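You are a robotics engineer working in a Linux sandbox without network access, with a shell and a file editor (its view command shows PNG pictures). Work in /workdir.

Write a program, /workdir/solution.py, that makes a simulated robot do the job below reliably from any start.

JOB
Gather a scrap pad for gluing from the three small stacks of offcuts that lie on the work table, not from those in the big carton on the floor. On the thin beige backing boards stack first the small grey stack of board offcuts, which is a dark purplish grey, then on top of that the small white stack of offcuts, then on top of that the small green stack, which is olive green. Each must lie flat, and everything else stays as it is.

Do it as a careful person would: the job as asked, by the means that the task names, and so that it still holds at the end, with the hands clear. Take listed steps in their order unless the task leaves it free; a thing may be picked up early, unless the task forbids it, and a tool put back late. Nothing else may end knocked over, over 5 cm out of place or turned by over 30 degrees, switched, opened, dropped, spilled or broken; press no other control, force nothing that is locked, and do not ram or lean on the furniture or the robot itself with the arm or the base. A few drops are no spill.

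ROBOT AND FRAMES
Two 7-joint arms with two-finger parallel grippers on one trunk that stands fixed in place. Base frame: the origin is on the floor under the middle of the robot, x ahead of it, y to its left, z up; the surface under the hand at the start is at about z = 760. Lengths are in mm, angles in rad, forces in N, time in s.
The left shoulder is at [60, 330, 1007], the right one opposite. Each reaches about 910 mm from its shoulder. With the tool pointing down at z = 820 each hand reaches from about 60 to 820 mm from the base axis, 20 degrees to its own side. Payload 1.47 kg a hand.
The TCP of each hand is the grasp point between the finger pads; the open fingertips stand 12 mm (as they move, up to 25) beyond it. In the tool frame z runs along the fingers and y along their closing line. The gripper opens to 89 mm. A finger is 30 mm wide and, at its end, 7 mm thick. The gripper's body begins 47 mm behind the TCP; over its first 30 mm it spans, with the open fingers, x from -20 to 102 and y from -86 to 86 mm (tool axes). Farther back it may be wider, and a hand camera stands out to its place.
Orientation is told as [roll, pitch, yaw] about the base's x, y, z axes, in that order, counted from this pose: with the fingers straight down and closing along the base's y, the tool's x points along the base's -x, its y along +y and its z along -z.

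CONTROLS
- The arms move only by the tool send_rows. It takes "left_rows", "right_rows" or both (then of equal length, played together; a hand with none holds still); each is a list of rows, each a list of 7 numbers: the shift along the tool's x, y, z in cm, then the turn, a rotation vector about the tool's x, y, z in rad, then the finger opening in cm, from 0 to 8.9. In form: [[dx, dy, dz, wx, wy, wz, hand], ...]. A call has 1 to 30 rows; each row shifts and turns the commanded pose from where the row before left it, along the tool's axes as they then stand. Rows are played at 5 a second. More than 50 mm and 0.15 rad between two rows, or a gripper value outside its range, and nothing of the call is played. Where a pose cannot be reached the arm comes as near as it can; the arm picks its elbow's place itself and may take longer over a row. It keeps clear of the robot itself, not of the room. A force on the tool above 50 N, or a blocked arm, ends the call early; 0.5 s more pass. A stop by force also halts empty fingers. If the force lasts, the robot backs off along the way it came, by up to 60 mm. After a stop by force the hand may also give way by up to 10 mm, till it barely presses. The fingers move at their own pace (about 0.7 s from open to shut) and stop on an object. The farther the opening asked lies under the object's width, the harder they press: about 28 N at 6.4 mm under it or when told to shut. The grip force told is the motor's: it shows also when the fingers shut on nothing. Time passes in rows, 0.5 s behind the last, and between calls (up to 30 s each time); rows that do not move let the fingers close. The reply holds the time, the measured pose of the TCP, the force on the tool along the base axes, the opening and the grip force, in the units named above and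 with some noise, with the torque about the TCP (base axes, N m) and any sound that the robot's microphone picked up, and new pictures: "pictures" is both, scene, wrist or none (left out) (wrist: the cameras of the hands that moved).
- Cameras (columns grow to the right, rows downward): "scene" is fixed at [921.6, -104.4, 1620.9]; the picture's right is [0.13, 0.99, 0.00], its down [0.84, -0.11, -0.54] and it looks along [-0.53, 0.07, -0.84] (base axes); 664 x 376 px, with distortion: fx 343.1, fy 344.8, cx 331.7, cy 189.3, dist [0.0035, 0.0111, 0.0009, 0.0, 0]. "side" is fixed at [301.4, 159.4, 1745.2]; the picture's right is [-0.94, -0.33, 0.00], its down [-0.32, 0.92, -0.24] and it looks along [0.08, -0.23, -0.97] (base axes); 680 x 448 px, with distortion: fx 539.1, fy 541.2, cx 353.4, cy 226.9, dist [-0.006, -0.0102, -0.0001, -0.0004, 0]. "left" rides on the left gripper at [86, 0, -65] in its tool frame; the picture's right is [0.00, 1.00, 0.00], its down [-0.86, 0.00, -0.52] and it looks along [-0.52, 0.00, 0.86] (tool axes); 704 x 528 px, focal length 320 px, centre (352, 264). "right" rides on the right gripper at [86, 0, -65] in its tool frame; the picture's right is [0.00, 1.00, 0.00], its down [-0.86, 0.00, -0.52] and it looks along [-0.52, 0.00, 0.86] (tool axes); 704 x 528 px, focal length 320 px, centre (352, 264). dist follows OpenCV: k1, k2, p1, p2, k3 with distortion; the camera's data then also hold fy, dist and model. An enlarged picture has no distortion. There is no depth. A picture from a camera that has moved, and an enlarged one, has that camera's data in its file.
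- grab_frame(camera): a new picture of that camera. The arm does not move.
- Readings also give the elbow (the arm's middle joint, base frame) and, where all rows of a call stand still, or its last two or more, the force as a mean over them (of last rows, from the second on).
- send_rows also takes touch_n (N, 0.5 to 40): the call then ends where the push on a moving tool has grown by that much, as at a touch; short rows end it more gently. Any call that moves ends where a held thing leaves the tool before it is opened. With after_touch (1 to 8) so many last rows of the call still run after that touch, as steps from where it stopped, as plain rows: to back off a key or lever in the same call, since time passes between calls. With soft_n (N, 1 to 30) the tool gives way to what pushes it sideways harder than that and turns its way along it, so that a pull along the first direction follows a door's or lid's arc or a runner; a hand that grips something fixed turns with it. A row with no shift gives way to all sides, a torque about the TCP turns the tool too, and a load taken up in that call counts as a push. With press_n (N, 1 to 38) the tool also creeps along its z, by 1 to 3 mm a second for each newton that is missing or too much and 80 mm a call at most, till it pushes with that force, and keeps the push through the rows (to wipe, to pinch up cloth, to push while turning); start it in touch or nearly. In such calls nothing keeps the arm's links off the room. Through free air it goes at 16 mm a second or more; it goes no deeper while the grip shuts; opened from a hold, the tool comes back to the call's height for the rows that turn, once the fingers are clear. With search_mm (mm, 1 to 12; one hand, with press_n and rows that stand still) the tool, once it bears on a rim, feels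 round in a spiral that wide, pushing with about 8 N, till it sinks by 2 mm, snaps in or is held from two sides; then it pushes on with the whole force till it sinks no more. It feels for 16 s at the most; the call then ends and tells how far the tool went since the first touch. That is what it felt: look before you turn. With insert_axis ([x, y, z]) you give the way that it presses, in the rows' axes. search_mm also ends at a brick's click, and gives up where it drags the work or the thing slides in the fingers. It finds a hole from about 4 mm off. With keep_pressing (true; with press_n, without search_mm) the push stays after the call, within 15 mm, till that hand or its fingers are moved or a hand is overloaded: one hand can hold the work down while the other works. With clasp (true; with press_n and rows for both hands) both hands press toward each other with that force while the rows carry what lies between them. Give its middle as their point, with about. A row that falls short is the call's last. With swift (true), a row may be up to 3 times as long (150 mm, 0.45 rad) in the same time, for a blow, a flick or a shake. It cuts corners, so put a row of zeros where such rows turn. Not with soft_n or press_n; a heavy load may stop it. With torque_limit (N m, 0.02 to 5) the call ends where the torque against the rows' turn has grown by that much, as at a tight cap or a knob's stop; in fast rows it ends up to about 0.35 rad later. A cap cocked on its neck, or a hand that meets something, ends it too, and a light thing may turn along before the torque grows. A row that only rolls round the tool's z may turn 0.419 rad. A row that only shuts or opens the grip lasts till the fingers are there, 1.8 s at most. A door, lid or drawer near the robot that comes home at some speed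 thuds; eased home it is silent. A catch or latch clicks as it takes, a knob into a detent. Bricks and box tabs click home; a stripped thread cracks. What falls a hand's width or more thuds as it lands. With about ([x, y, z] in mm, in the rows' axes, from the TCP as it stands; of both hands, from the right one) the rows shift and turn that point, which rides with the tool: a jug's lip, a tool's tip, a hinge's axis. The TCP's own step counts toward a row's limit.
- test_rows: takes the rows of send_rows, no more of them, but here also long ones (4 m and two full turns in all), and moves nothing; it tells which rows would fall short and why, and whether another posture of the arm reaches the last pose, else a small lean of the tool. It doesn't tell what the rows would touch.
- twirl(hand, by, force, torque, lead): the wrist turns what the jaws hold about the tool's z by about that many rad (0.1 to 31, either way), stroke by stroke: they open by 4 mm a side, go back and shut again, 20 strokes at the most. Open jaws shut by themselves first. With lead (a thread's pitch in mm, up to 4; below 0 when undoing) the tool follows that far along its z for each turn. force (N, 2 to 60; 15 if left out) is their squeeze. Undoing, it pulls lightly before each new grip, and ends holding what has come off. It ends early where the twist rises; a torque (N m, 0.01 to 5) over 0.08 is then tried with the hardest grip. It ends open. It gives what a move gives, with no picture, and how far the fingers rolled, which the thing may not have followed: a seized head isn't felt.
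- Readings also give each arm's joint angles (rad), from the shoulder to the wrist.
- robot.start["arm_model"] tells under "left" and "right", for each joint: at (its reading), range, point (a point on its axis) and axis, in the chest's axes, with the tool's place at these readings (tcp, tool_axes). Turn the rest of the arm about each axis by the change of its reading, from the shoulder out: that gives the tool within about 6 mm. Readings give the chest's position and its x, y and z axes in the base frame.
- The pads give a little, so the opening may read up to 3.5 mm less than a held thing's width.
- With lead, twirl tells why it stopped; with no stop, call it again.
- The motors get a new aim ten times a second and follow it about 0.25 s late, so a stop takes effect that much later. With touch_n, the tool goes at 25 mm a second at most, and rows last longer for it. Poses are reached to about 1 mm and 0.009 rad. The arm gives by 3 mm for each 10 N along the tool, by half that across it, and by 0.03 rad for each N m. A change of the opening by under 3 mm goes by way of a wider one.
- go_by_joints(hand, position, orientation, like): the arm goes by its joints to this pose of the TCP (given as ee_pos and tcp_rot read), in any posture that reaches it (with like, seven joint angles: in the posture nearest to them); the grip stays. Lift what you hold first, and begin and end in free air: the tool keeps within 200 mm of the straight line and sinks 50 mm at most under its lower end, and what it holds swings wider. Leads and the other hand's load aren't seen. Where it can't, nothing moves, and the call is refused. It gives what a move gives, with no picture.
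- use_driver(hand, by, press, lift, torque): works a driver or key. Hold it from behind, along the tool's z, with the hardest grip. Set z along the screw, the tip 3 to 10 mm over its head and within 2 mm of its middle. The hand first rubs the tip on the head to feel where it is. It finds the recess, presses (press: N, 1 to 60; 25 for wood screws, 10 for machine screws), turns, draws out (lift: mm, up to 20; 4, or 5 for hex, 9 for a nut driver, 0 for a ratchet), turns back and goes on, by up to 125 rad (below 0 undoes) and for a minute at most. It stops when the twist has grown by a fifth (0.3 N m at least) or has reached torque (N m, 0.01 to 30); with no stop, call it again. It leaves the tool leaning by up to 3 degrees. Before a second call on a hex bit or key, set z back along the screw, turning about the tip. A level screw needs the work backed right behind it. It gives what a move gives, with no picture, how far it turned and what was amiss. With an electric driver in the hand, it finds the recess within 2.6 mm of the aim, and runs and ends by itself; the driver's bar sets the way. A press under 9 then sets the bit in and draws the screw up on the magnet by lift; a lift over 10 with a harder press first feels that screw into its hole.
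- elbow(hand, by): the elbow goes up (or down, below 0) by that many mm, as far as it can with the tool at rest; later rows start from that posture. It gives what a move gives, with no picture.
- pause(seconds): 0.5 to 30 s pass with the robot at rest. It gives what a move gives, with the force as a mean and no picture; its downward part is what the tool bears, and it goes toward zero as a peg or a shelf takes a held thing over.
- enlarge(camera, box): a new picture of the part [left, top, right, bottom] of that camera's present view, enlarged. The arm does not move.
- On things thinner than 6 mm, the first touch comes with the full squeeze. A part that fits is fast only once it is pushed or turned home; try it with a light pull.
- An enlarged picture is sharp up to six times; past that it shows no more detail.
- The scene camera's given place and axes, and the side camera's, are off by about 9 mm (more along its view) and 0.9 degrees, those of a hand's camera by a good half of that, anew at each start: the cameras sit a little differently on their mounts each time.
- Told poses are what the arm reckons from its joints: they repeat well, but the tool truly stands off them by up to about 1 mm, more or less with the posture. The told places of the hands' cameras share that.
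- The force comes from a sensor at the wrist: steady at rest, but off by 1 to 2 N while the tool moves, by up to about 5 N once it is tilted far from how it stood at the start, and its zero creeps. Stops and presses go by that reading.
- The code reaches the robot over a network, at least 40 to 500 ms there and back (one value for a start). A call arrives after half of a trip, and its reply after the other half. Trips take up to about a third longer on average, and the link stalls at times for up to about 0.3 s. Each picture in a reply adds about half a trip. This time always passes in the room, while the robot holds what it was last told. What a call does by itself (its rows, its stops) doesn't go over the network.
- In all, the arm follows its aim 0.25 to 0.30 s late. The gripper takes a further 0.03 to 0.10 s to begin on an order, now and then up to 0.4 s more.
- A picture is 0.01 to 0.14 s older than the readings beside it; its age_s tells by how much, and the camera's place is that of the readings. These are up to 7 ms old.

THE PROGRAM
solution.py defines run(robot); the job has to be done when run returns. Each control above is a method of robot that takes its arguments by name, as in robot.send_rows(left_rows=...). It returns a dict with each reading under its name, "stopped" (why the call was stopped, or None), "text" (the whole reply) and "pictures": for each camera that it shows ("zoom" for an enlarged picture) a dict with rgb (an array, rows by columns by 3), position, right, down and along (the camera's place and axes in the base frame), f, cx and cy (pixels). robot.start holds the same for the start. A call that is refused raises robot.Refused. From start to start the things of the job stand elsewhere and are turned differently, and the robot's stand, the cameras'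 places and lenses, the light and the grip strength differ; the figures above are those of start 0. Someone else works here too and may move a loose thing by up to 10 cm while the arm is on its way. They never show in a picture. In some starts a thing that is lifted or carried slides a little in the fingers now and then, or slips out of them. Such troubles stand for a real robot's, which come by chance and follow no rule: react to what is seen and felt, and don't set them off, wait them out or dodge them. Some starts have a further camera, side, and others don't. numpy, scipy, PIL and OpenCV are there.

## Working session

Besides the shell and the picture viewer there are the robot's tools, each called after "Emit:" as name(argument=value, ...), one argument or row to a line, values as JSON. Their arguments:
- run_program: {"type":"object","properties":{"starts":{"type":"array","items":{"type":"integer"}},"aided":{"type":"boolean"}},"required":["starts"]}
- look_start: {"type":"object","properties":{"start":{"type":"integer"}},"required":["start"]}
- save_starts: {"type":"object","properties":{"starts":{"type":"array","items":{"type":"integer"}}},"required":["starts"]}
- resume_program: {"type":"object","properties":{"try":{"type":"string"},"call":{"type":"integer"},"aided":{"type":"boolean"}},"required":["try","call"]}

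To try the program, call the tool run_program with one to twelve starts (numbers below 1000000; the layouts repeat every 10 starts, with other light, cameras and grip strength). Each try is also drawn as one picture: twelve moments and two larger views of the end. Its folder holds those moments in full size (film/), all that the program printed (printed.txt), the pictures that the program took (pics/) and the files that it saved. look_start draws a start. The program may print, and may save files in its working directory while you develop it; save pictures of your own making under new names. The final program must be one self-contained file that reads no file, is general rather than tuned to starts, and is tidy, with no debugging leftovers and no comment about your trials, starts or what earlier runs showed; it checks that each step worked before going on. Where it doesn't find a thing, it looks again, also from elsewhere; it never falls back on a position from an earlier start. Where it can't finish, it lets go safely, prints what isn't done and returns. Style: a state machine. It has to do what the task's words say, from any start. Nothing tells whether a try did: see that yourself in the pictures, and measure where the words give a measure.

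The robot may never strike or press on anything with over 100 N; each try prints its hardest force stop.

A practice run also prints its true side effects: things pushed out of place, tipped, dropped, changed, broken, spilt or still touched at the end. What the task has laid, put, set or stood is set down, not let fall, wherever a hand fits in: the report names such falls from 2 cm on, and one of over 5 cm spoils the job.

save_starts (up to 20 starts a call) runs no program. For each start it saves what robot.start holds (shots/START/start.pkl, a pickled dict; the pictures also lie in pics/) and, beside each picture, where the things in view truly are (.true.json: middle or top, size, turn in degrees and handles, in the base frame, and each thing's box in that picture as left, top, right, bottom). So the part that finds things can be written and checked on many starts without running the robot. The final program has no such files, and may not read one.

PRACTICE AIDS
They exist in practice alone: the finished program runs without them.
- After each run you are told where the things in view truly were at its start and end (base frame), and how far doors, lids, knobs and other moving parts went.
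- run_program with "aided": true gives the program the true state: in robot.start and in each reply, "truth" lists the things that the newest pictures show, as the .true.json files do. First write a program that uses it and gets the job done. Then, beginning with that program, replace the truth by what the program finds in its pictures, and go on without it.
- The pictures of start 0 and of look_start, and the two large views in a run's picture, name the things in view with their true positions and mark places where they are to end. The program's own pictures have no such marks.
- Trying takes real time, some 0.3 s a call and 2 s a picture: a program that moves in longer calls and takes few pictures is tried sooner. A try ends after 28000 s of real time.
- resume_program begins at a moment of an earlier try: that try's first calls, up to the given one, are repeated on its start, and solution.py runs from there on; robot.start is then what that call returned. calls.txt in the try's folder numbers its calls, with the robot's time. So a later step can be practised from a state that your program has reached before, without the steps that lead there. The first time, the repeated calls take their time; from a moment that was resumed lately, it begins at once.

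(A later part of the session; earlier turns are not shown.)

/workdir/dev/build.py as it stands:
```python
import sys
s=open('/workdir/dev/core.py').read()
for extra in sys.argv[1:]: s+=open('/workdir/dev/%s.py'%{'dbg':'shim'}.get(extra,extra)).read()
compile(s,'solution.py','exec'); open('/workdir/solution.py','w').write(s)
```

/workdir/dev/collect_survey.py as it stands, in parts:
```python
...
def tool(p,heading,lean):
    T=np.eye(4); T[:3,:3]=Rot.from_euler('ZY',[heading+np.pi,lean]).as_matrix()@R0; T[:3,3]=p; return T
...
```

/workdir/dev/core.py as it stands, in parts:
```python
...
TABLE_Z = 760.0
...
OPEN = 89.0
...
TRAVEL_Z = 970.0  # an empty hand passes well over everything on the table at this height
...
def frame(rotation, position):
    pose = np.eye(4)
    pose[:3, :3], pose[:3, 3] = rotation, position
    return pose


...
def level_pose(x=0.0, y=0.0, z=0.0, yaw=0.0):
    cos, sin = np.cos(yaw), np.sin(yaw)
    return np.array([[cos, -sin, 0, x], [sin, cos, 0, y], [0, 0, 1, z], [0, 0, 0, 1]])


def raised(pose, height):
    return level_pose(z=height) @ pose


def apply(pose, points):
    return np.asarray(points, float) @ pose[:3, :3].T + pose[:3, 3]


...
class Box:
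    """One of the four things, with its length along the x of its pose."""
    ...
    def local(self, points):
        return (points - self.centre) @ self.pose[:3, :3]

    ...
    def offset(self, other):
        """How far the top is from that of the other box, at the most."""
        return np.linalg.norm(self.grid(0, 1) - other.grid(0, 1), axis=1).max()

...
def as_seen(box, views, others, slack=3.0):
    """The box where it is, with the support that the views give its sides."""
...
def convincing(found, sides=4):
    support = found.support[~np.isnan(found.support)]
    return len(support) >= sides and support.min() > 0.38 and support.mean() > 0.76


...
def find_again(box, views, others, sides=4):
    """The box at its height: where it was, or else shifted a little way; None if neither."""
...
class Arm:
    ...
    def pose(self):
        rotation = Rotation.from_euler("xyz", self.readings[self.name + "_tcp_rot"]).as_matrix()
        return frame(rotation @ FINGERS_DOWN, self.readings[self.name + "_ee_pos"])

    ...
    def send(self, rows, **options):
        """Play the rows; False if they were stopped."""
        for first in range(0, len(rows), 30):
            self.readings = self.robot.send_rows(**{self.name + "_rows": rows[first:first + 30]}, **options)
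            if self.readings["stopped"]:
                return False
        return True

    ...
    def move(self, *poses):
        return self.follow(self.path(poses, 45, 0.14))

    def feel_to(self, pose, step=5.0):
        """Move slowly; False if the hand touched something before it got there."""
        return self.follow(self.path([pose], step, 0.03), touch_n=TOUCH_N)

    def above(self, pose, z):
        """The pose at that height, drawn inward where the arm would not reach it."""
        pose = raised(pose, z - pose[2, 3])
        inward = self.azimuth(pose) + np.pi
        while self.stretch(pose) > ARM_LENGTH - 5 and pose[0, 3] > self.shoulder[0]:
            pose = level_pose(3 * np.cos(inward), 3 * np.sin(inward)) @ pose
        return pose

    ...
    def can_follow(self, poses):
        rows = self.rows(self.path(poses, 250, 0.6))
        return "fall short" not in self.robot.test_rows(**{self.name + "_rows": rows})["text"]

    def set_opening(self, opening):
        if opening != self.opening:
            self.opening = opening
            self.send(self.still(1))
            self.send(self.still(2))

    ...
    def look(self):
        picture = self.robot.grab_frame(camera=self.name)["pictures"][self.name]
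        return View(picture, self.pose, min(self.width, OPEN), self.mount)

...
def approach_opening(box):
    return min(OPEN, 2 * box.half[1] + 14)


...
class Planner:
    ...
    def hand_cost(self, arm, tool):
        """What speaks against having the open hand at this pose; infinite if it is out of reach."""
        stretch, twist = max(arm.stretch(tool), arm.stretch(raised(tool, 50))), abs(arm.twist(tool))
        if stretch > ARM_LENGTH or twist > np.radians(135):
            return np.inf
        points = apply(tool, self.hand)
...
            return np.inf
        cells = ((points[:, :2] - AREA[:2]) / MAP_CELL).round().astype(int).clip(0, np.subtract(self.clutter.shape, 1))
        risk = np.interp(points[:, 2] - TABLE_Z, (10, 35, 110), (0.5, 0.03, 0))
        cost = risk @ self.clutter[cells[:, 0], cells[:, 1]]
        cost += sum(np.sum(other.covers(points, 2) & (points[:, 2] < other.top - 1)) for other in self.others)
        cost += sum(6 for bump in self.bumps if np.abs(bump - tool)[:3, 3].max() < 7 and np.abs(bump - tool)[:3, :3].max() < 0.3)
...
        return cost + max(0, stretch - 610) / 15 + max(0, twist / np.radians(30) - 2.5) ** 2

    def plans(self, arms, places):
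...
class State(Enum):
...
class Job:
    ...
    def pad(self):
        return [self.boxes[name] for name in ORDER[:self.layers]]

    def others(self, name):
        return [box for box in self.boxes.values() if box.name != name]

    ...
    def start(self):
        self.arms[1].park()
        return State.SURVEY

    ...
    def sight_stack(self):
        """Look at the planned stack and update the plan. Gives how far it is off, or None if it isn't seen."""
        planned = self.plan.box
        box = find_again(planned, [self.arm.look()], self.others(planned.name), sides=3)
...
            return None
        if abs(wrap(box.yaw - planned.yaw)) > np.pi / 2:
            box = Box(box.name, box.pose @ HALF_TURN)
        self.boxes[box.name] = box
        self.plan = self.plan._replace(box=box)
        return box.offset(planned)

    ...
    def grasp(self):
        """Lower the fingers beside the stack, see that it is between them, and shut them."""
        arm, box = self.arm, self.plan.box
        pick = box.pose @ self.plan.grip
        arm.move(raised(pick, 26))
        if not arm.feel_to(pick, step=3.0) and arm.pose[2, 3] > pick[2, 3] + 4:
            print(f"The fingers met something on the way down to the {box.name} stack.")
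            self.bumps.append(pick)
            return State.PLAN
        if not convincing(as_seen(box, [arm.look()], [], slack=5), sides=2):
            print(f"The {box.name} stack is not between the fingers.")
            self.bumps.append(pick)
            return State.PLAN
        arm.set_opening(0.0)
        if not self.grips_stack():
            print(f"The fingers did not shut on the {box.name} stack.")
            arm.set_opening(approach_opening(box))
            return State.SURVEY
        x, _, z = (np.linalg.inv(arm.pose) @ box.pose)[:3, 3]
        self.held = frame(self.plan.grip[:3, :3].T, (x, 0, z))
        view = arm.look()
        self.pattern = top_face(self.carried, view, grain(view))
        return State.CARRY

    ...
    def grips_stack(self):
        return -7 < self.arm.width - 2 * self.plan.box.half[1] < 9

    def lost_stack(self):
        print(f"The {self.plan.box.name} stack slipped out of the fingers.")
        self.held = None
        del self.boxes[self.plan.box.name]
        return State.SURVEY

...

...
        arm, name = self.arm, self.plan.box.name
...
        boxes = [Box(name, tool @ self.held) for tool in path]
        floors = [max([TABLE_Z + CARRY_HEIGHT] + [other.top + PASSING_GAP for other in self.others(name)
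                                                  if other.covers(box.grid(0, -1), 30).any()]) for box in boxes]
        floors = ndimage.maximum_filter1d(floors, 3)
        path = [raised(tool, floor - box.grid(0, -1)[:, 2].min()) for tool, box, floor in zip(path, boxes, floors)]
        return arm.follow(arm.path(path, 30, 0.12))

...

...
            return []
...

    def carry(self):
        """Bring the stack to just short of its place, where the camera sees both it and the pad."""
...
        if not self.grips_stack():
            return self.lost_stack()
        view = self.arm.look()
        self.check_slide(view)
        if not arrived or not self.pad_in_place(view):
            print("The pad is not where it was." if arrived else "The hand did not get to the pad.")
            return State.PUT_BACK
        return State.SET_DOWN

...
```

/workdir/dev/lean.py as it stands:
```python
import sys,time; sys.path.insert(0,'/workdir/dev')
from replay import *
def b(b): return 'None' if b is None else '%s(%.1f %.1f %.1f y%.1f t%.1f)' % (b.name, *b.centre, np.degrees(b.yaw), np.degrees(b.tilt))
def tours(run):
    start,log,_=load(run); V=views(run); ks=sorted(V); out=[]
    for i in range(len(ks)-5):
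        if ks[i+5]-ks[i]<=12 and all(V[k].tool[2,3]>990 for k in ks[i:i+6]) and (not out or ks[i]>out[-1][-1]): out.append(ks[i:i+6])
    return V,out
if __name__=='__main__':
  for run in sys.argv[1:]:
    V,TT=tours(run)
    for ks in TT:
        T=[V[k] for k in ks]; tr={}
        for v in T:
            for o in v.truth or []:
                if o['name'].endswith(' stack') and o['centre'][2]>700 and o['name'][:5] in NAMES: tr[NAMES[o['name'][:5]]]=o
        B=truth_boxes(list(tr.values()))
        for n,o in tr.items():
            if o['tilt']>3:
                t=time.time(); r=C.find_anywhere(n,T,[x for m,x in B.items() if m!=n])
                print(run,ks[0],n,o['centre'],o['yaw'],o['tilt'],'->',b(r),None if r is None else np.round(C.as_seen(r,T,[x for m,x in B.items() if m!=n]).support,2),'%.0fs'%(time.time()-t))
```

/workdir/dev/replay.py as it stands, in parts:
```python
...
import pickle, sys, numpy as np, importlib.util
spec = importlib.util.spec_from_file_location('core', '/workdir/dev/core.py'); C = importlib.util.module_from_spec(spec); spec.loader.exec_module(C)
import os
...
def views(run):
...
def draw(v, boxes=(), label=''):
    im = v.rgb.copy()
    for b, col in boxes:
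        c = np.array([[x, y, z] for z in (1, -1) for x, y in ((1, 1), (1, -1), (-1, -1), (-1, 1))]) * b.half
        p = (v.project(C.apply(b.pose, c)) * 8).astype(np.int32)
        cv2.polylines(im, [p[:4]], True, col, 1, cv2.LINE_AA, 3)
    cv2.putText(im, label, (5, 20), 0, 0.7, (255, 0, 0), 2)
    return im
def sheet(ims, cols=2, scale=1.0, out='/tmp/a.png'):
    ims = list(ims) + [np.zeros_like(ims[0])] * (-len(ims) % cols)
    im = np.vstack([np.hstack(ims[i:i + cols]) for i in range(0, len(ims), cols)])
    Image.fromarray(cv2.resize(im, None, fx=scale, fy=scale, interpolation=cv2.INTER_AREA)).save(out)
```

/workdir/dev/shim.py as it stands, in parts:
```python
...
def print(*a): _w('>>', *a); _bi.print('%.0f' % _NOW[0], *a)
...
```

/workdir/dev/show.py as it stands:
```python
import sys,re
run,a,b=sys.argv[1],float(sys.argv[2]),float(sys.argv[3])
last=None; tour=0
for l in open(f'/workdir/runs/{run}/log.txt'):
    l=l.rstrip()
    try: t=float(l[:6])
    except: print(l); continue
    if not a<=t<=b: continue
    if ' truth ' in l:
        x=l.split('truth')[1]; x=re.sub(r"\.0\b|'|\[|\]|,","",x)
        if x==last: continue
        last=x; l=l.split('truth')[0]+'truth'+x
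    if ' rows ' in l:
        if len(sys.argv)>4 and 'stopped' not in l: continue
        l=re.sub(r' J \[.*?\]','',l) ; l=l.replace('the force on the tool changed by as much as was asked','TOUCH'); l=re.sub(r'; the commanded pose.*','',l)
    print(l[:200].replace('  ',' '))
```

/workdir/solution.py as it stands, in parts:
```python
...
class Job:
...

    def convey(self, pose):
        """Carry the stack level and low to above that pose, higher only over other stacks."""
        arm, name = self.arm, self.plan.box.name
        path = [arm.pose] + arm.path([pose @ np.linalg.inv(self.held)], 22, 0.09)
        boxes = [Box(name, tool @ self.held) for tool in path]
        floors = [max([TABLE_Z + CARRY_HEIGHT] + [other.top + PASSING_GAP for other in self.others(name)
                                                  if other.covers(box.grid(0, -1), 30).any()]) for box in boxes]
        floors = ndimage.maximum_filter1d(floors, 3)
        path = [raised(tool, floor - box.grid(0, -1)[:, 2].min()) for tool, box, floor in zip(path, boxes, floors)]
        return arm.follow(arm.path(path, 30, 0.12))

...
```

```bash
cd /workdir; python3 - <<'E'
s=open('dev/core.py').read()
def rep(a,b):
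    global s
    assert s.count(a)==1,(s.count(a),a)
    s=s.replace(a,b)
rep('''        points = apply(tool, self.hand)
        cells =''','''        points = apply(tool, self.hand)
        if points[:, 2].min() < TABLE_Z - 3:
            return np.inf
        cells =''')
rep('''        return cost + max(0, stretch - 610) / 15 + max(0, twist / np.radians(30) - 2.5) ** 2
''','''        cost += max(0, np.degrees(np.arccos(-tool[2, 2])) - 55) / 3
        return cost + max(0, stretch - 610) / 15 + max(0, twist / np.radians(30) - 2.5) ** 2
''')
rep('''        box = find_again(planned, [self.arm.look()], self.others(planned.name), sides=3)
        if box is None:
            return None
''','''        box = find_again(planned, [self.arm.look()], self.others(planned.name), sides=3)
        if box is None or box.offset(planned) > 12 and planned.bottom > TABLE_Z + 1:
            return None
''')
rep('''    def convey(self, pose):
        """Carry the stack level and low to above that pose, higher only over other stacks."""
        arm, name = self.arm, self.plan.box.name
        path = [arm.pose] + arm.path([pose @ np.linalg.inv(self.held)], 22, 0.09)
''','''    def convey(self, *poses):
        """Carry the stack low through the places over these poses, higher only over other stacks."""
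        arm, name = self.arm, self.plan.box.name
        path = [arm.pose] + arm.path([pose @ np.linalg.inv(self.held) for pose in poses], 22, 0.09)
''')
rep('''    def carry(self):
        """Bring the stack to just short of its place, where the camera sees both it and the pad."""
        arrived = self.convey(self.plan.goal.pose @ level_pose(-35))
''','''    def way_in(self):
        """Poses that lead in over the nearer end of a high pad: a stack leaning on its side can't be gripped."""
        base, box, goal = self.pad[-1], self.carried, self.plan.goal
        x, y, _ = base.local(box.centre)
        if goal.bottom < TABLE_Z + 20 or abs(y) < 25:
            return []
        clear = np.copysign(base.half[0] + box.half[0] + 15, x)
        way = [frame(goal.pose[:3, :3], apply(base.pose, (clear, 0, 40)))]
        if abs(x) < abs(clear):
            way.insert(0, frame(box.pose[:3, :3], apply(base.pose, (clear, y, 40))))
        return way if self.arm.can_follow([pose @ np.linalg.inv(self.held) for pose in way]) else []

    def carry(self):
        """Bring the stack to just short of its place, where the camera sees both it and the pad."""
        arrived = self.convey(*self.way_in(), self.plan.goal.pose @ level_pose(-35))
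''')
open('dev/core.py','w').write(s)
E
sed -n '/    def approach(self)/,/    def grasp(self)/p' dev/core.py
```

```text
    def approach(self):
        """Come down over the stack in stages, looking at it from each."""
        arm = self.arm
        arm.set_opening(approach_opening(self.plan.box))
        pick = self.plan.box.pose @ self.plan.grip
        if not arm.move(arm.above(pick, TRAVEL_Z), arm.above(pick, pick[2, 3] + 90)):
            self.bumps.append(pick)
            return State.PLAN
        for height in (None, 30):
            if height and not arm.feel_to(raised(self.plan.box.pose @ self.plan.grip, height)):
                self.bumps.append(pick)
                return State.PLAN
            off = self.sight_stack()
            if off is None or off > 12:
                print(f"The {self.plan.box.name} stack is not where it was.")
                self.bumps.append(pick)
                return State.SURVEY if off is None and not height else State.PLAN
        return State.GRASP

    def grasp(self):
```

```bash
cd /workdir; python3 - <<'E'
s=open('dev/core.py').read()
def rep(a,b):
    global s
    assert s.count(a)==1,(s.count(a),a)
    s=s.replace(a,b)
old=s[s.index('    def approach(self):'):s.index('        arm.set_opening(0.0)')]
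new='''    def try_otherwise(self, reason):
        """Give up the planned grip and plan another; after every third, look round first."""
        print(f"The {self.plan.box.name} stack {reason}.")
        self.bumps.append(self.plan.box.pose @ self.plan.grip)
        return State.SURVEY if len(self.bumps) % 3 == 0 else State.PLAN

    def approach(self):
        """Come down over the stack in stages, looking at it from each."""
        arm = self.arm
        arm.set_opening(approach_opening(self.plan.box))
        pick = self.plan.box.pose @ self.plan.grip
        if not arm.move(arm.above(pick, TRAVEL_Z), arm.above(pick, pick[2, 3] + 90)):
            return self.try_otherwise("was not reached")
        if not self.sight_stack():
            return State.SURVEY
        if not self.follow_stack():
            return State.PLAN
        if not arm.feel_to(raised(self.plan.box.pose @ self.plan.grip, 30)):
            return self.try_otherwise("was not reached")
        return State.GRASP
'''
print(old)
E
```

```text
    def approach(self):
        """Come down over the stack in stages, looking at it from each."""
        arm = self.arm
        arm.set_opening(approach_opening(self.plan.box))
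        pick = self.plan.box.pose @ self.plan.grip
        if not arm.move(arm.above(pick, TRAVEL_Z), arm.above(pick, pick[2, 3] + 90)):
            self.bumps.append(pick)
            return State.PLAN
        for height in (None, 30):
            if height and not arm.feel_to(raised(self.plan.box.pose @ self.plan.grip, height)):
                self.bumps.append(pick)
                return State.PLAN
            off = self.sight_stack()
            if off is None or off > 12:
                print(f"The {self.plan.box.name} stack is not where it was.")
                self.bumps.append(pick)
                return State.SURVEY if off is None and not height else State.PLAN
        return State.GRASP

    def grasp(self):
        """Lower the fingers beside the stack, see that it is between them, and shut them."""
        arm, box = self.arm, self.plan.box
        pick = box.pose @ self.plan.grip
        arm.move(raised(pick, 26))
        if not arm.feel_to(pick, step=3.0) and arm.pose[2, 3] > pick[2, 3] + 4:
            print(f"The fingers met something on the way down to the {box.name} stack.")
            self.bumps.append(pick)
            return State.PLAN
        if not convincing(as_seen(box, [arm.look()], [], slack=5), sides=2):
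            print(f"The {box.name} stack is not between the fingers.")
            self.bumps.append(pick)
            return State.PLAN
```

```bash
cd /workdir; python3 - <<'E'
s=open('dev/core.py').read()
old=s[s.index('    def approach(self):'):s.index('        arm.set_opening(0.0)')]
new='''    def try_otherwise(self, pick, trouble):
        """Give up this grip and plan another; after every third, look round first."""
        print(f"The {self.plan.box.name} stack {trouble}.")
        self.bumps.append(pick)
        return State.SURVEY if len(self.bumps) % 3 == 0 else State.PLAN

    def approach(self):
        """Come down over the stack in stages, looking at it from each."""
        arm = self.arm
        arm.set_opening(approach_opening(self.plan.box))
        pick = self.plan.box.pose @ self.plan.grip
        if not arm.move(arm.above(pick, TRAVEL_Z), arm.above(pick, pick[2, 3] + 90)):
            return self.try_otherwise(pick, "was not reached")
        for height in (None, 30):
            if height and not arm.feel_to(raised(self.plan.box.pose @ self.plan.grip, height)):
                return self.try_otherwise(pick, "was not reached")
            off = self.sight_stack()
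            if off is None or off > 12:
                state = self.try_otherwise(pick, "is not where it was")
                return State.SURVEY if off is None and not height else state
        return State.GRASP

    def grasp(self):
        """Lower the fingers beside the stack, see that it is between them, and shut them."""
        arm, box = self.arm, self.plan.box
        pick = box.pose @ self.plan.grip
        arm.move(raised(pick, 26))
        if not arm.feel_to(pick, step=3.0) and arm.pose[2, 3] > pick[2, 3] + 4:
            return self.try_otherwise(pick, "was not reached, as the fingers met something")
        if not convincing(as_seen(box, [arm.look()], [], slack=5), sides=2):
            return self.try_otherwise(pick, "is not between the fingers")
'''
s=s.replace(old,new)
open('dev/core.py','w').write(s)
E
cat > dev/faults.py <<'E'


# ---- fault injection (development only)
_F = {  # by the backing's y at the start
 -136: {'green': [(-58, 0, 0, 0), (-72, 12, 12, 0), (-90, -8, 0, 0), (-66, 0, 0, 1)]},
 -142: {'green': [(-80, 0, 0, 1), (-60, -20, -10, 0), (-100, 15, 0, 1), (-85, 35, 20, 0)]},
}
_carry0 = Job.carry
def _carry(s):
    key = [o['centre'][1] for o in s.arm.robot.start['truth'] if o['name'].startswith('backing')]
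    todo = _F.get(int(key[0]), {}).get(s.plan.box.name) if key else None
    if not todo: return _carry0(s)
    a, b, yaw, moving = todo[0]
    pose = s.plan.goal.pose @ level_pose(a, b, 0, np.radians(yaw))
    if s.convey(*s.way_in(), pose @ level_pose(-44 * moving)) and s.grips_stack():
        todo.pop(0); _w('FAULT drop', a, b, yaw, moving)
        if moving:
            d = pose[:3, 0]; P = [level_pose(*(d * 22 * k)) @ s.arm.pose for k in (1, 2, 3)]
            rows = s.arm.rows(P); rows[2][6] = 8.9; s.arm.send(rows)
        s.arm.set_opening(OPEN)
    return s.lost_stack()
Job.carry = _carry
E
python3 dev/build.py dbg faults
```

```text
(no output)
```

Emit:
run_program(
  starts=[44,41],
  aided=true,
)

```text
start 44: the program ran to its end; ended at 396 s after 216 calls; force stops 0; side effects: none; picture: runs/010_start44/film.png
truly, at the start (base frame, mm): grey board offcut stack middle [450.0, -180.0, 771.0], turned -90.0 degrees; backing board stack middle [778.0, -136.0, 765.0], turned -94.0 degrees; white offcut stack middle [401.0, 11.0, 773.0], turned 64.0 degrees; green offcut stack middle [574.0, 82.0, 771.0], turned -161.0 degrees; yellow invoice sheet 01256 middle [439.0, 287.0, 783.0], its own corners [[311.0, 408.0, 783.0], [290.0, 193.0, 783.0], [568.0, 166.0, 783.0], [588.0, 381.0, 783.0]], 100% lying open; black rag middle [360.0, -278.0, 772.0], its own corners [[291.0, -325.0, 763.0], [432.0, -320.0, 765.0], [422.0, -230.0, 760.0], [287.0, -239.0, 757.0]], 67% lying open; yellow invoice sheet 01255 middle [438.0, 288.0, 783.0], its own corners [[309.0, 408.0, 783.0], [290.0, 193.0, 783.0], [568.0, 168.0, 783.0], [586.0, 383.0, 783.0]], 100% lying open; yellow invoice sheet 01254 middle [439.0, 289.0, 784.0], its own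 corners [[310.0, 409.0, 784.0], [290.0, 194.0, 784.0], [568.0, 168.0, 784.0], [588.0, 384.0, 784.0]], 100% lying open; yellow invoice sheet 01253 middle [439.0, 290.0, 784.0], its own corners [[309.0, 409.0, 784.0], [291.0, 193.0, 784.0], [569.0, 171.0, 784.0], [587.0, 386.0, 784.0]], 100% lying open; yellow invoice sheet 01252 middle [440.0, 292.0, 784.0], its own corners [[308.0, 409.0, 784.0], [293.0, 194.0, 784.0], [572.0, 174.0, 784.0], [587.0, 390.0, 784.0]], 100% lying open; banded yellow invoice bundle 01257 middle [438.0, 287.0, 777.0], turned -96.0 degrees; yellow invoice sheet 01251 middle [409.0, 296.0, 784.0], its own corners [[300.0, 434.0, 784.0], [248.0, 225.0, 777.0], [518.0, 158.0, 785.0], [570.0, 367.0, 785.0]], 100% lying open; banded yellow invoice bundle 01401 middle [439.0, 288.0, 766.0], turned -96.0 degrees; paper clip middle [473.0, -290.0, 761.0], turned -150.0 degrees; key middle [534.0, -275.0, 771.0], turned to 0.0 degrees (shut 0.0, open 40.0); white paper slip middle [466.0, -346.0, 760.0], its own corners [[438.0, -315.0, 760.0], [425.0, -349.0, 760.0], [494.0, -377.0, 760.0], [508.0, -343.0, 760.0]], 100% lying open
truly, at the end (base frame, mm): grey board offcut stack middle [778.0, -137.0, 781.0], turned 175.0 degrees; backing board stack middle [778.0, -136.0, 765.0], turned -94.0 degrees; white offcut stack middle [780.0, -138.0, 805.0], turned -4.0 degrees; green offcut stack middle [782.0, -138.0, 829.0], turned 86.0 degrees; pink invoice sheet 01251 middle [392.0, 396.0, 784.0], its own corners [[317.0, 556.0, 785.0], [222.0, 363.0, 765.0], [467.0, 236.0, 785.0], [565.0, 429.0, 783.0]], 100% lying open; red rag middle [328.0, -383.0, 770.0], its own corners [[314.0, -312.0, 762.0], [320.0, -454.0, 762.0], [349.0, -449.0, 765.0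], [347.0, -317.0, 766.0]], 68% lying open; flowered rag middle [402.0, -397.0, 759.0], its own corners [[363.0, -313.0, 767.0], [358.0, -446.0, 707.0], [435.0, -443.0, 698.0], [437.0, -313.0, 763.0]], 55% lying open; pink invoice sheet 01252 middle [400.0, 566.0, 784.0], its own corners [[260.0, 673.0, 780.0], [262.0, 457.0, 779.0], [541.0, 459.0, 785.0], [539.0, 675.0, 785.0]], 100% lying open; yellow invoice sheet 01251 middle [409.0, 296.0, 784.0], its own corners [[300.0, 434.0, 784.0], [248.0, 225.0, 777.0], [518.0, 158.0, 785.0], [570.0, 367.0, 785.0]], 100% lying open; pink invoice sheet 01253 middle [440.0, 562.0, 784.0], its own corners [[299.0, 667.0, 784.0], [303.0, 452.0, 784.0], [581.0, 456.0, 784.0], [578.0, 672.0, 784.0]], 100% lying open; pink invoice sheet 01254 middle [443.0, 563.0, 784.0], its own corners [[301.0, 667.0, 784.0], [306.0, 452.0, 784.0], [585.0, 458.0, 784.0], [580.0, 674.0, 784.0]], 100% lying open; red bottle cap middle [470.0, -388.0, 767.0], turned -90.0 degrees; pink invoice sheet 01255 middle [444.0, 564.0, 784.0], its own corners [[302.0, 669.0, 784.0], [307.0, 453.0, 784.0], [586.0, 459.0, 784.0], [581.0, 675.0, 784.0]], 100% lying open; yellow invoice sheet 01252 middle [440.0, 292.0, 784.0], its own corners [[308.0, 409.0, 784.0], [293.0, 194.0, 784.0], [572.0, 174.0, 784.0], [587.0, 390.0, 784.0]], 100% lying open; pink invoice sheet 01256 middle [445.0, 563.0, 783.0], its own corners [[303.0, 667.0, 783.0], [308.0, 451.0, 783.0], [587.0, 459.0, 783.0], [582.0, 674.0, 783.0]], 100% lying open; yellow invoice sheet 01253 middle [439.0, 290.0, 784.0], its own corners [[309.0, 409.0, 784.0], [291.0, 193.0, 784.0], [569.0, 171.0, 784.0], [587.0, 386.0, 784.0]], 100% lying open
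truly, parts that move: key turns from 0 (shut) to 40 (open) degrees: 0 at the start, 0 to 0 on the way, 0 at the end; key turns from 0 (shut) to 40 (open) degrees: 0 at the start, 0 to 0 on the way, 0 at the end; key turns from 0 (shut) to 60 (open) degrees: 0 at the start, 0 to 0 on the way, 0 at the end; key turns from 0 (shut) to 80 (open) degrees: 0 at the start, 0 to 0 on the way, 0 at the end; key turns from 0 (shut) to 100 (open) degrees: 0 at the start, 0 to 0 on the way, 0 at the end; blue case lid turns from 0 (shut) to 110 (open) degrees: -0 at the start, -0 to -0 on the way, -0 at the end; key turns from 0 (shut) to 100 (open) degrees: 0 at the start, 0 to 0 on the way, 0 at the end; key turns from 0 (shut) to 80 (open) degrees: 0 at the start, 0 to 0 on the way, 0 at the end
73 The grey stack lies on the pad.
110 The white stack lies on the pad.
138 The green stack slipped out of the fingers.
197 The green stack slipped out of the fingers.
257 The green stack slipped out of the fingers.
320 The green stack slipped out of the fingers.
392 The green stack lies on the pad.

start 41: the program ran to its end; ended at 552 s after 264 calls; force stops 0; side effects: none; picture: runs/010_start41/film.png
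truly, at the start (base frame, mm): grey board offcut stack middle [470.0, -1.0, 771.0], turned 169.0 degrees; backing board stack middle [670.0, -142.0, 765.0], turned -92.0 degrees; white offcut stack middle [394.0, 121.0, 773.0], turned 179.0 degrees; green offcut stack middle [601.0, 144.0, 771.0], turned -117.0 degrees; black rag middle [410.0, -228.0, 772.0], its own corners [[341.0, -275.0, 763.0], [481.0, -271.0, 764.0], [474.0, -180.0, 761.0], [337.0, -189.0, 757.0]], 67% lying open; paper clip middle [523.0, -240.0, 761.0], turned -150.0 degrees; red rag middle [378.0, -333.0, 770.0], its own corners [[364.0, -262.0, 762.0], [370.0, -404.0, 762.0], [399.0, -399.0, 765.0], [397.0, -267.0, 766.0]], 68% lying open; white paper slip middle [516.0, -296.0, 760.0], its own corners [[488.0, -265.0, 760.0], [475.0, -299.0, 760.0], [544.0, -327.0, 760.0], [558.0, -293.0, 760.0]], 100% lying open; key middle [584.0, -225.0, 771.0], turned to 0.0 degrees (shut 0.0, open 40.0); key middle [589.0, -225.0, 768.0], turned to 0.0 degrees (shut 0.0, open 60.0); key middle [595.0, -227.0, 765.0], turned to 0.0 degrees (shut 0.0, open 80.0); red bottle cap middle [520.0, -338.0, 767.0], turned -90.0 degrees; flowered rag middle [452.0, -347.0, 759.0], its own corners [[413.0, -263.0, 767.0], [408.0, -396.0, 707.0], [485.0, -394.0, 698.0], [487.0, -263.0, 763.0]], 55% lying open; key bunch middle [568.0, -295.0, 768.0], turned -108.0 degrees; key middle [599.0, -231.0, 762.0], turned to 0.0 degrees (shut 0.0, open 100.0); yellow invoice sheet 01251 middle [459.0, 346.0, 784.0], its own corners [[350.0, 484.0, 784.0], [298.0, 275.0, 777.0], [568.0, 208.0, 785.0], [620.0, 417.0, 785.0]], 100% lying open
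truly, at the end (base frame, mm): grey board offcut stack middle [673.0, -141.0, 781.0], turned 177.0 degrees; backing board stack middle [670.0, -142.0, 765.0], turned -92.0 degrees; white offcut stack middle [673.0, -141.0, 805.0], turned 178.0 degrees; green offcut stack middle [668.0, -139.0, 829.0], turned -92.0 degrees; pink invoice sheet 01251 middle [442.0, 446.0, 784.0], its own corners [[367.0, 606.0, 785.0], [272.0, 413.0, 765.0], [517.0, 286.0, 785.0], [615.0, 479.0, 783.0]], 100% lying open; red rag middle [378.0, -333.0, 770.0], its own corners [[364.0, -262.0, 762.0], [370.0, -404.0, 762.0], [399.0, -399.0, 765.0], [397.0, -267.0, 766.0]], 68% lying open; yellow invoice sheet 01251 middle [459.0, 346.0, 784.0], its own corners [[350.0, 484.0, 784.0], [298.0, 275.0, 777.0], [568.0, 208.0, 785.0], [620.0, 417.0, 785.0]], 100% lying open; yellow invoice sheet 01252 middle [490.0, 342.0, 784.0], its own corners [[358.0, 459.0, 784.0], [343.0, 244.0, 784.0], [622.0, 224.0, 784.0], [637.0, 440.0, 784.0]], 100% lying open; yellow invoice sheet 01253 middle [489.0, 340.0, 784.0], its own corners [[359.0, 459.0, 784.0], [341.0, 243.0, 784.0], [619.0, 221.0, 784.0], [637.0, 436.0, 784.0]], 100% lying open; yellow invoice sheet 01254 middle [489.0, 339.0, 784.0], its own corners [[360.0, 459.0, 784.0], [340.0, 244.0, 784.0], [618.0, 218.0, 784.0], [638.0, 434.0, 784.0]], 100% lying open; yellow invoice sheet 01255 middle [488.0, 338.0, 783.0], its own corners [[359.0, 458.0, 783.0], [340.0, 243.0, 783.0], [618.0, 218.0, 783.0], [636.0, 433.0, 783.0]], 100% lying open; yellow invoice sheet 01256 middle [489.0, 337.0, 783.0], its own corners [[361.0, 458.0, 783.0], [340.0, 243.0, 783.0], [618.0, 216.0, 783.0], [638.0, 431.0, 783.0]], 100% lying open; banded yellow invoice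 bundle 01257 middle [488.0, 337.0, 777.0], turned -96.0 degrees; flowered rag middle [452.0, -347.0, 759.0], its own corners [[413.0, -263.0, 767.0], [408.0, -396.0, 707.0], [485.0, -394.0, 698.0], [487.0, -263.0, 763.0]], 55% lying open; banded yellow invoice bundle 01401 middle [489.0, 338.0, 766.0], turned -96.0 degrees; pink invoice sheet 01252 middle [450.0, 616.0, 784.0], its own corners [[310.0, 723.0, 780.0], [312.0, 507.0, 779.0], [591.0, 509.0, 785.0], [589.0, 725.0, 785.0]], 100% lying open
truly, parts that move: key turns from 0 (shut) to 40 (open) degrees: 0 at the start, 0 to 0 on the way, 0 at the end; key turns from 0 (shut) to 60 (open) degrees: 0 at the start, 0 to 0 on the way, 0 at the end; key turns from 0 (shut) to 80 (open) degrees: 0 at the start, 0 to 0 on the way, 0 at the end; key turns from 0 (shut) to 100 (open) degrees: 0 at the start, 0 to 0 on the way, 0 at the end; blue case lid turns from 0 (shut) to 110 (open) degrees: -0 at the start, -0 to -0 on the way, -0 at the end; key turns from 0 (shut) to 40 (open) degrees: 0 at the start, 0 to 0 on the way, 0 at the end; key turns from 0 (shut) to 60 (open) degrees: 0 at the start, 0 to 0 on the way, 0 at the end
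50 The grey stack is not where it was.
95 The grey stack lies on the pad.
139 The white stack lies on the pad.
159 The green stack is not between the fingers.
192 The green stack slipped out of the fingers.
260 The green stack slipped out of the fingers.
328 The green stack slipped out of the fingers.
390 The green stack slipped out of the fingers.
461 The green stack slipped out of the fingers.
528 The green stack slid in the fingers.
547 The green stack lies on the pad.
```

```bash
cd /workdir; cp dev/core.py dev/core_v3.py; for r in 010_start44 010_start41; do echo $r; python3 dev/show.py $r 100 2000 x | grep -E "FAULT|plan right|plan left|>>|backing\(.*green|green\(.*backing|stopped" | sed -e 's/backing([^)]*)//' | cut -c1-190 | tail -32; done
```

```text
010_start44
 101.7 #61 rows r 14 T [779.3, -137.9, 818.1] w 69.9 27.0 F [-0.1, 0.1, 0.3] stopped in row 11 (right hand): TOUCH
 109.8 #69   green(575.3 80.0 771.0 y108.4 t0.0) white(779.9 -137.9 805.0 y-4.2 t0.0) grey(779.1 -138.0 781.0 y-4.4 t0.0) 
 109.8 #69 >> The white stack lies on the pad.
 111.9 #71   plan right cost 0.0 lean 20 shift 0 green(575.3 80.0 771.0 y108.4 t0.0) green(779.9 -137.9 829.0 y-4.2 t0.0) stretch 559 595
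 135.5 #85 FAULT drop -58 0 0 0
 137.5 #87 >> The green stack slipped out of the fingers.
 160.3 #101   white(781.7 -138.0 805.0 y-5.1 t0.0) grey(780.9 -138.1 781.0 y-5.3 t0.0)  green(681.3 -129.9 799.3 y-4.7 t39.3)
 176.6 #103   plan right cost 1.8 lean 20 shift 0 green(681.3 -129.9 799.3 y-4.7 t39.3) green(781.7 -138.0 829.0 y-5.1 t0.0) stretch 420 597
 194.8 #114 FAULT drop -72 12 12 0
 196.9 #116 >> The green stack slipped out of the fingers.
 219.8 #130   white(781.7 -139.1 805.0 y-3.1 t0.0) grey(780.9 -139.2 781.0 y-3.4 t0.0)  green(684.6 -125.1 799.5 y-3.9 t40.6)
 236.8 #132   plan right cost 2.3 lean 20 shift 0 green(684.6 -125.1 799.5 y-3.9 t40.6) green(781.7 -139.1 829.0 y-3.1 t0.0) stretch 425 596
 254.6 #143 FAULT drop -90 -8 0 0
 256.7 #145 >> The green stack slipped out of the fingers.
 280.2 #159   white(782.7 -138.1 805.0 y-5.0 t0.0) grey(781.8 -138.2 781.0 y-5.2 t0.0)  green(683.7 -147.8 799.6 y-4.5 t40.8)
 298.7 #161   plan right cost 2.0 lean 20 shift 0 green(683.7 -147.8 799.6 y-4.5 t40.8) green(782.7 -138.1 829.0 y-5.0 t0.0) stretch 416 598
 316.6 #172 FAULT drop -66 0 0 1
 320.1 #175 >> The green stack slipped out of the fingers.
 343.0 #189   white(783.0 -138.6 805.0 y-3.8 t0.0) grey(782.2 -138.7 781.0 y-4.1 t0.0)  green(678.2 -132.7 797.7 y-4.0 t37.1)
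 359.0 #191   plan right cost 0.8 lean 20 shift 0 green(678.2 -132.7 797.7 y-4.0 t37.1) green(783.0 -138.6 829.0 y-3.8 t0.0) stretch 418 598
 383.9 #207 rows r 14 T [783.8, -138.6, 843.0] w 80.5 27.6 F [-1.4, -0.3, 1.4] stopped in row 9 (right hand): TOUCH
 392.1 #215   white(783.0 -138.6 805.0 y-3.8 t0.0) grey(782.2 -138.7 781.0 y-4.1 t0.0)  green(784.1 -138.6 829.0 y-3.6 t0.0)
 392.1 #215 >> The green stack lies on the pad.
010_start41
 129.2 #68 rows r 14 T [670.5, -141.7, 818.0] w 70.0 27.6 F [0.8, 0.1, 0.3] stopped in row 9 (right hand): TOUCH
 139.3 #76   green(602.6 143.7 771.0 y152.4 t0.0) white(670.1 -141.6 805.0 y-2.2 t0.0) grey(670.5 -141.5 781.0 y-2.0 t0.0) 
 139.3 #76 >> The white stack lies on the pad.
 142.1 #78   plan right cost 8.4 lean 40 shift 24 green(602.6 143.7 771.0 y-27.6 t0.0) green(670.1 -141.6 829.0 y-2.2 t0.0) stretch 609 452
 158.7 #87 >> The green stack is not between the fingers.
 164.1 #90   plan right cost 9.3 lean 30 shift 0 green(602.4 144.2 771.0 y-27.7 t0.0) green(670.1 -141.6 829.0 y-2.2 t0.0) stretch 610 456
 187.7 #102 FAULT drop -80 0 0 1
 191.9 #105 >> The green stack slipped out of the fingers.
 218.3 #119   white(670.0 -140.4 805.0 y-1.9 t0.0) grey(670.4 -140.3 781.0 y-1.8 t0.0)  green(587.0 -136.1 804.6 y-2.4 t46.1)
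 235.1 #121   plan right cost 0.9 lean 10 shift 0 green(587.0 -136.1 804.6 y-2.4 t46.1) green(670.0 -140.4 829.0 y-1.9 t0.0) stretch 332 527
 257.1 #132 FAULT drop -60 -20 -10 0
 259.6 #134 >> The green stack slipped out of the fingers.
 286.5 #148   white(670.0 -140.2 805.0 y-1.5 t0.0) grey(670.5 -140.1 781.0 y-1.4 t0.0)  green(564.9 -152.5 788.1 y-2.5 t20.4)
 303.9 #150   plan right cost 0.1 lean 20 shift 0 green(564.9 -152.5 788.1 y-2.5 t20.4) green(670.0 -140.2 829.0 y-1.5 t0.0) stretch 330 489
 324.3 #161 FAULT drop -100 15 0 1
 328.0 #164 >> The green stack slipped out of the fingers.
 354.7 #178   white(670.6 -140.2 805.0 y-1.7 t0.0) grey(671.1 -140.1 781.0 y-1.6 t0.0)  green(561.8 -120.6 787.0 y-3.9 t19.2)
 371.1 #180   plan right cost 0.0 lean 20 shift 0 green(561.8 -120.6 787.0 y-3.9 t19.2) green(670.6 -140.2 829.0 y-1.7 t0.0) stretch 346 490
 390.4 #191 rows r 14 [566.8, -117.0, 866.9] w 0.0 19.2 F [0.8, -0.8, -0.2] stopped in row 7 (right hand): the held thing left the tool
 390.4 #191 >> The green stack slipped out of the fingers.
 420.6 #207   white(670.0 -140.2 805.0 y-1.6 t0.0) grey(670.5 -140.1 781.0 y-1.5 t0.0)  green(565.7 -120.5 787.0 y176.3 t19.2)
 438.0 #209   plan right cost 0.0 lean 20 shift 0 green(565.7 -120.5 787.0 y-3.7 t19.2) green(670.0 -140.2 829.0 y-1.6 t0.0) stretch 349 489
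 458.8 #220 FAULT drop -85 35 20 0
 461.4 #222 >> The green stack slipped out of the fingers.
 487.8 #236   white(670.9 -140.4 805.0 y-1.8 t0.0) grey(671.4 -140.3 781.0 y-1.6 t0.0)  green(578.1 -99.6 803.7 y29.1 t34.0)
 505.4 #238   plan right cost 0.0 lean 20 shift 0 green(578.1 -99.6 803.7 y29.1 t34.0) green(670.9 -140.4 829.0 y-1.8 t0.0) stretch 334 491
 528.5 #251 >> The green stack slid in the fingers.
 537.2 #255 rows r 14 T [673.5, -139.1, 849.5] w 80.0 27.6 F [1.1, 0.0, 0.4] stopped in row 9 (right hand): TOUCH
 547.2 #263   white(670.9 -140.4 805.0 y-1.8 t0.0) grey(671.4 -140.3 781.0 y-1.6 t0.0)  green(671.5 -139.1 829.0 y-2.0 t0.0)
 547.2 #263 >> The green stack lies on the pad.
```

View /workdir/runs/010_start44/film.png

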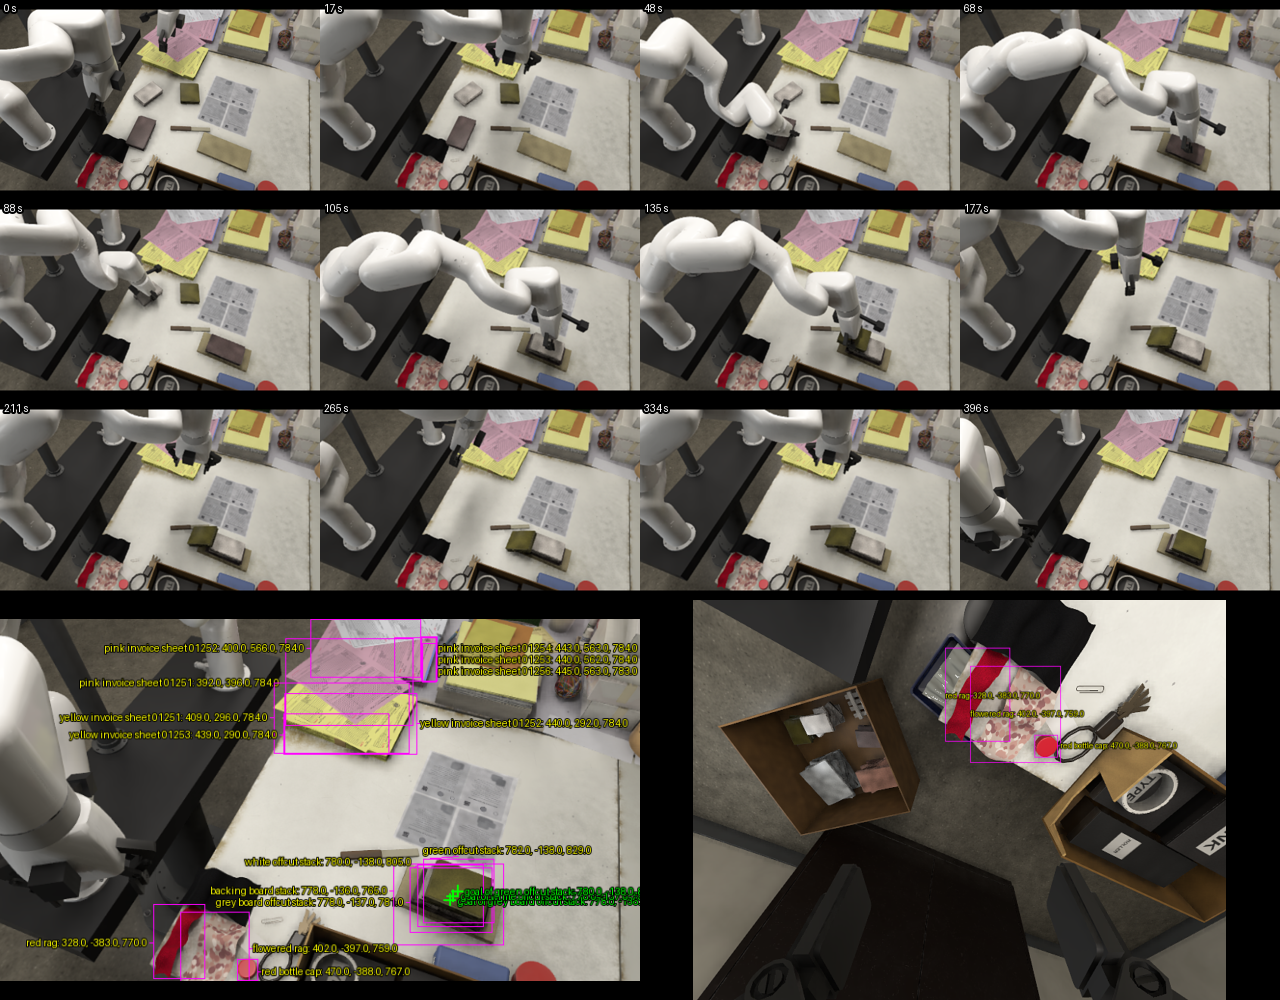

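```bash
cd /workdir; python3 dev/show.py 010_start41 141 190 | cut -c1-170; cat > /tmp/q.py <<'E'
import sys; sys.path.insert(0,'/workdir/dev')
from replay import *
V=views('010_start41'); ks=[k for k in sorted(V) if 79<=k<=99]; print(ks)
g=C.Box('green',C.level_pose(602.4,144.2,771,np.radians(-27.7)))
sheet([draw(V[k],[(g,(255,0,0))],str(k)) for k in ks[:6]],3,0.65)
E
python3 /tmp/q.py
```

```text
 142.1 #77 joints [516.0, -80.4, 1006.8] [0.4, 0.1, 0.1, 1.8, -0.0, 1.2, 0.0]
 142.1 #78 test every row is in reach
 142.1 #78 == make_plan -> State.APPROACH 3.5s
 142.1 #78   plan right cost 8.4 lean 40 shift 24 green(602.6 143.7 771.0 y-27.6 t0.0) green(670.1 -141.6 829.0 y-2.2 t0.0) stretch 609 452
 144.0 #79 rows r 1 [516.2, -80.5, 1006.7] w 88.8 0.1 F [0.2, -0.1, 0.2]
 145.3 #80 rows r 2 [516.2, -80.5, 1006.7] w 88.8 0.1 F [0.2, 0.0, 0.1]
 149.6 #81 rows r 17 [623.3, 132.9, 875.0] w 88.8 0.0 F [0.3, 0.4, 0.3]
 149.6 #82 truth (grey 672 -141 781 177 0) (backi 670 -142 765 -92 0) (white 671 -141 805 178 0) (green 601 144 771 -117 0)
 149.6 #82  fit 1 green(602.6 143.5 771.0 y-27.2 t0.0) [nan 1. 1. 1.] moved [ 0.1 -0.2 0. ]
 153.8 #83 rows r 15 T [624.4, 132.5, 814.7] w 88.8 0.1 F [0.2, 0.2, -0.1]
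 153.8 #84  fit 1 green(602.4 144.2 771.0 y-27.7 t0.0) [nan 1. 1. 1.] moved [-0.5 0.5 0. ]
 153.8 #84 == approach -> State.GRASP 20.1s
 155.7 #85 rows r 3 [623.8, 132.3, 810.9] w 88.8 0.0 F [0.2, 0.4, 0.0]
 158.7 #86 rows r 11 T [623.8, 133.4, 785.5] w 88.8 0.0 F [0.0, 0.3, 0.0]
 158.7 #87  seen green(602.4 144.2 771.0 y-27.7 t0.0) [nan 1. nan nan]
 158.7 #87 >> The green stack is not between the fingers.
 158.7 #87 == grasp -> State.PLAN 6.4s
 161.4 #88 rows r 7 [623.0, 133.8, 969.3] w 88.8 0.1 F [0.0, 0.5, -0.1]
 164.1 #89 joints [515.9, -80.0, 1007.2] [0.5, 0.1, 0.0, 1.8, -0.0, 1.2, 0.0]
 164.1 #90 test every row is in reach
 164.1 #90 == make_plan -> State.APPROACH 8.0s
 164.1 #90   plan right cost 9.3 lean 30 shift 0 green(602.4 144.2 771.0 y-27.7 t0.0) green(670.1 -141.6 829.0 y-2.2 t0.0) stretch 610 456
 168.9 #91 rows r 16 [602.6, 143.3, 873.7] w 88.8 0.1 F [0.0, 0.0, 0.2]
 168.9 #92  fit 1 green(602.1 143.8 771.0 y-27.4 t0.0) [1. 1. 1. 1.] moved [-0.1 -0.5 0. ]
 173.0 #93 rows r 14 T [602.8, 143.6, 814.4] w 88.8 0.0 F [0.5, 0.0, -0.3]
 173.0 #94  fit 1 green(602.8 143.7 771.0 y-27.3 t0.0) [1. 1. 1. 1.] moved [0.7 0.3 0. ]
 173.0 #94 == approach -> State.GRASP 14.6s
 175.0 #95 rows r 3 [602.6, 144.0, 810.3] w 88.8 0.0 F [0.4, 0.3, 0.0]
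 178.0 #96 rows r 11 T [602.4, 143.7, 784.5] w 88.8 0.0 F [0.2, 0.3, 0.1]
 178.0 #97  seen green(602.8 143.7 771.0 y-27.3 t0.0) [nan 1. 1. 1.]
 180.3 #98 rows r 1 [602.5, 143.8, 784.8] w 80.0 28.1 F [0.1, 0.3, 0.2]
 181.5 #99 rows r 2 [602.5, 143.7, 784.8] w 80.0 28.1 F [-0.1, -0.2, 0.3]
 181.5 #100 truth (grey 672 -141 781 177 0) (backi 670 -142 765 -92 0) (white 671 -141 805 178 0) (green 602 145 771 -117 0)
 181.5 #100 == grasp -> State.CARRY 16.6s
 181.5 #101 test every row is in reach
 187.7 #102 rows r 23 [546.4, -136.5, 857.4] w 80.0 26.9 F [0.3, -0.2, -1.3]
 187.7 #102 FAULT drop -80 0 0 1
 189.6 #103 rows r 3 [612.5, -138.8, 857.6] w 88.8 0.1 F [0.6, 0.2, 0.1]
[82, 84, 87, 92, 94, 97]
```

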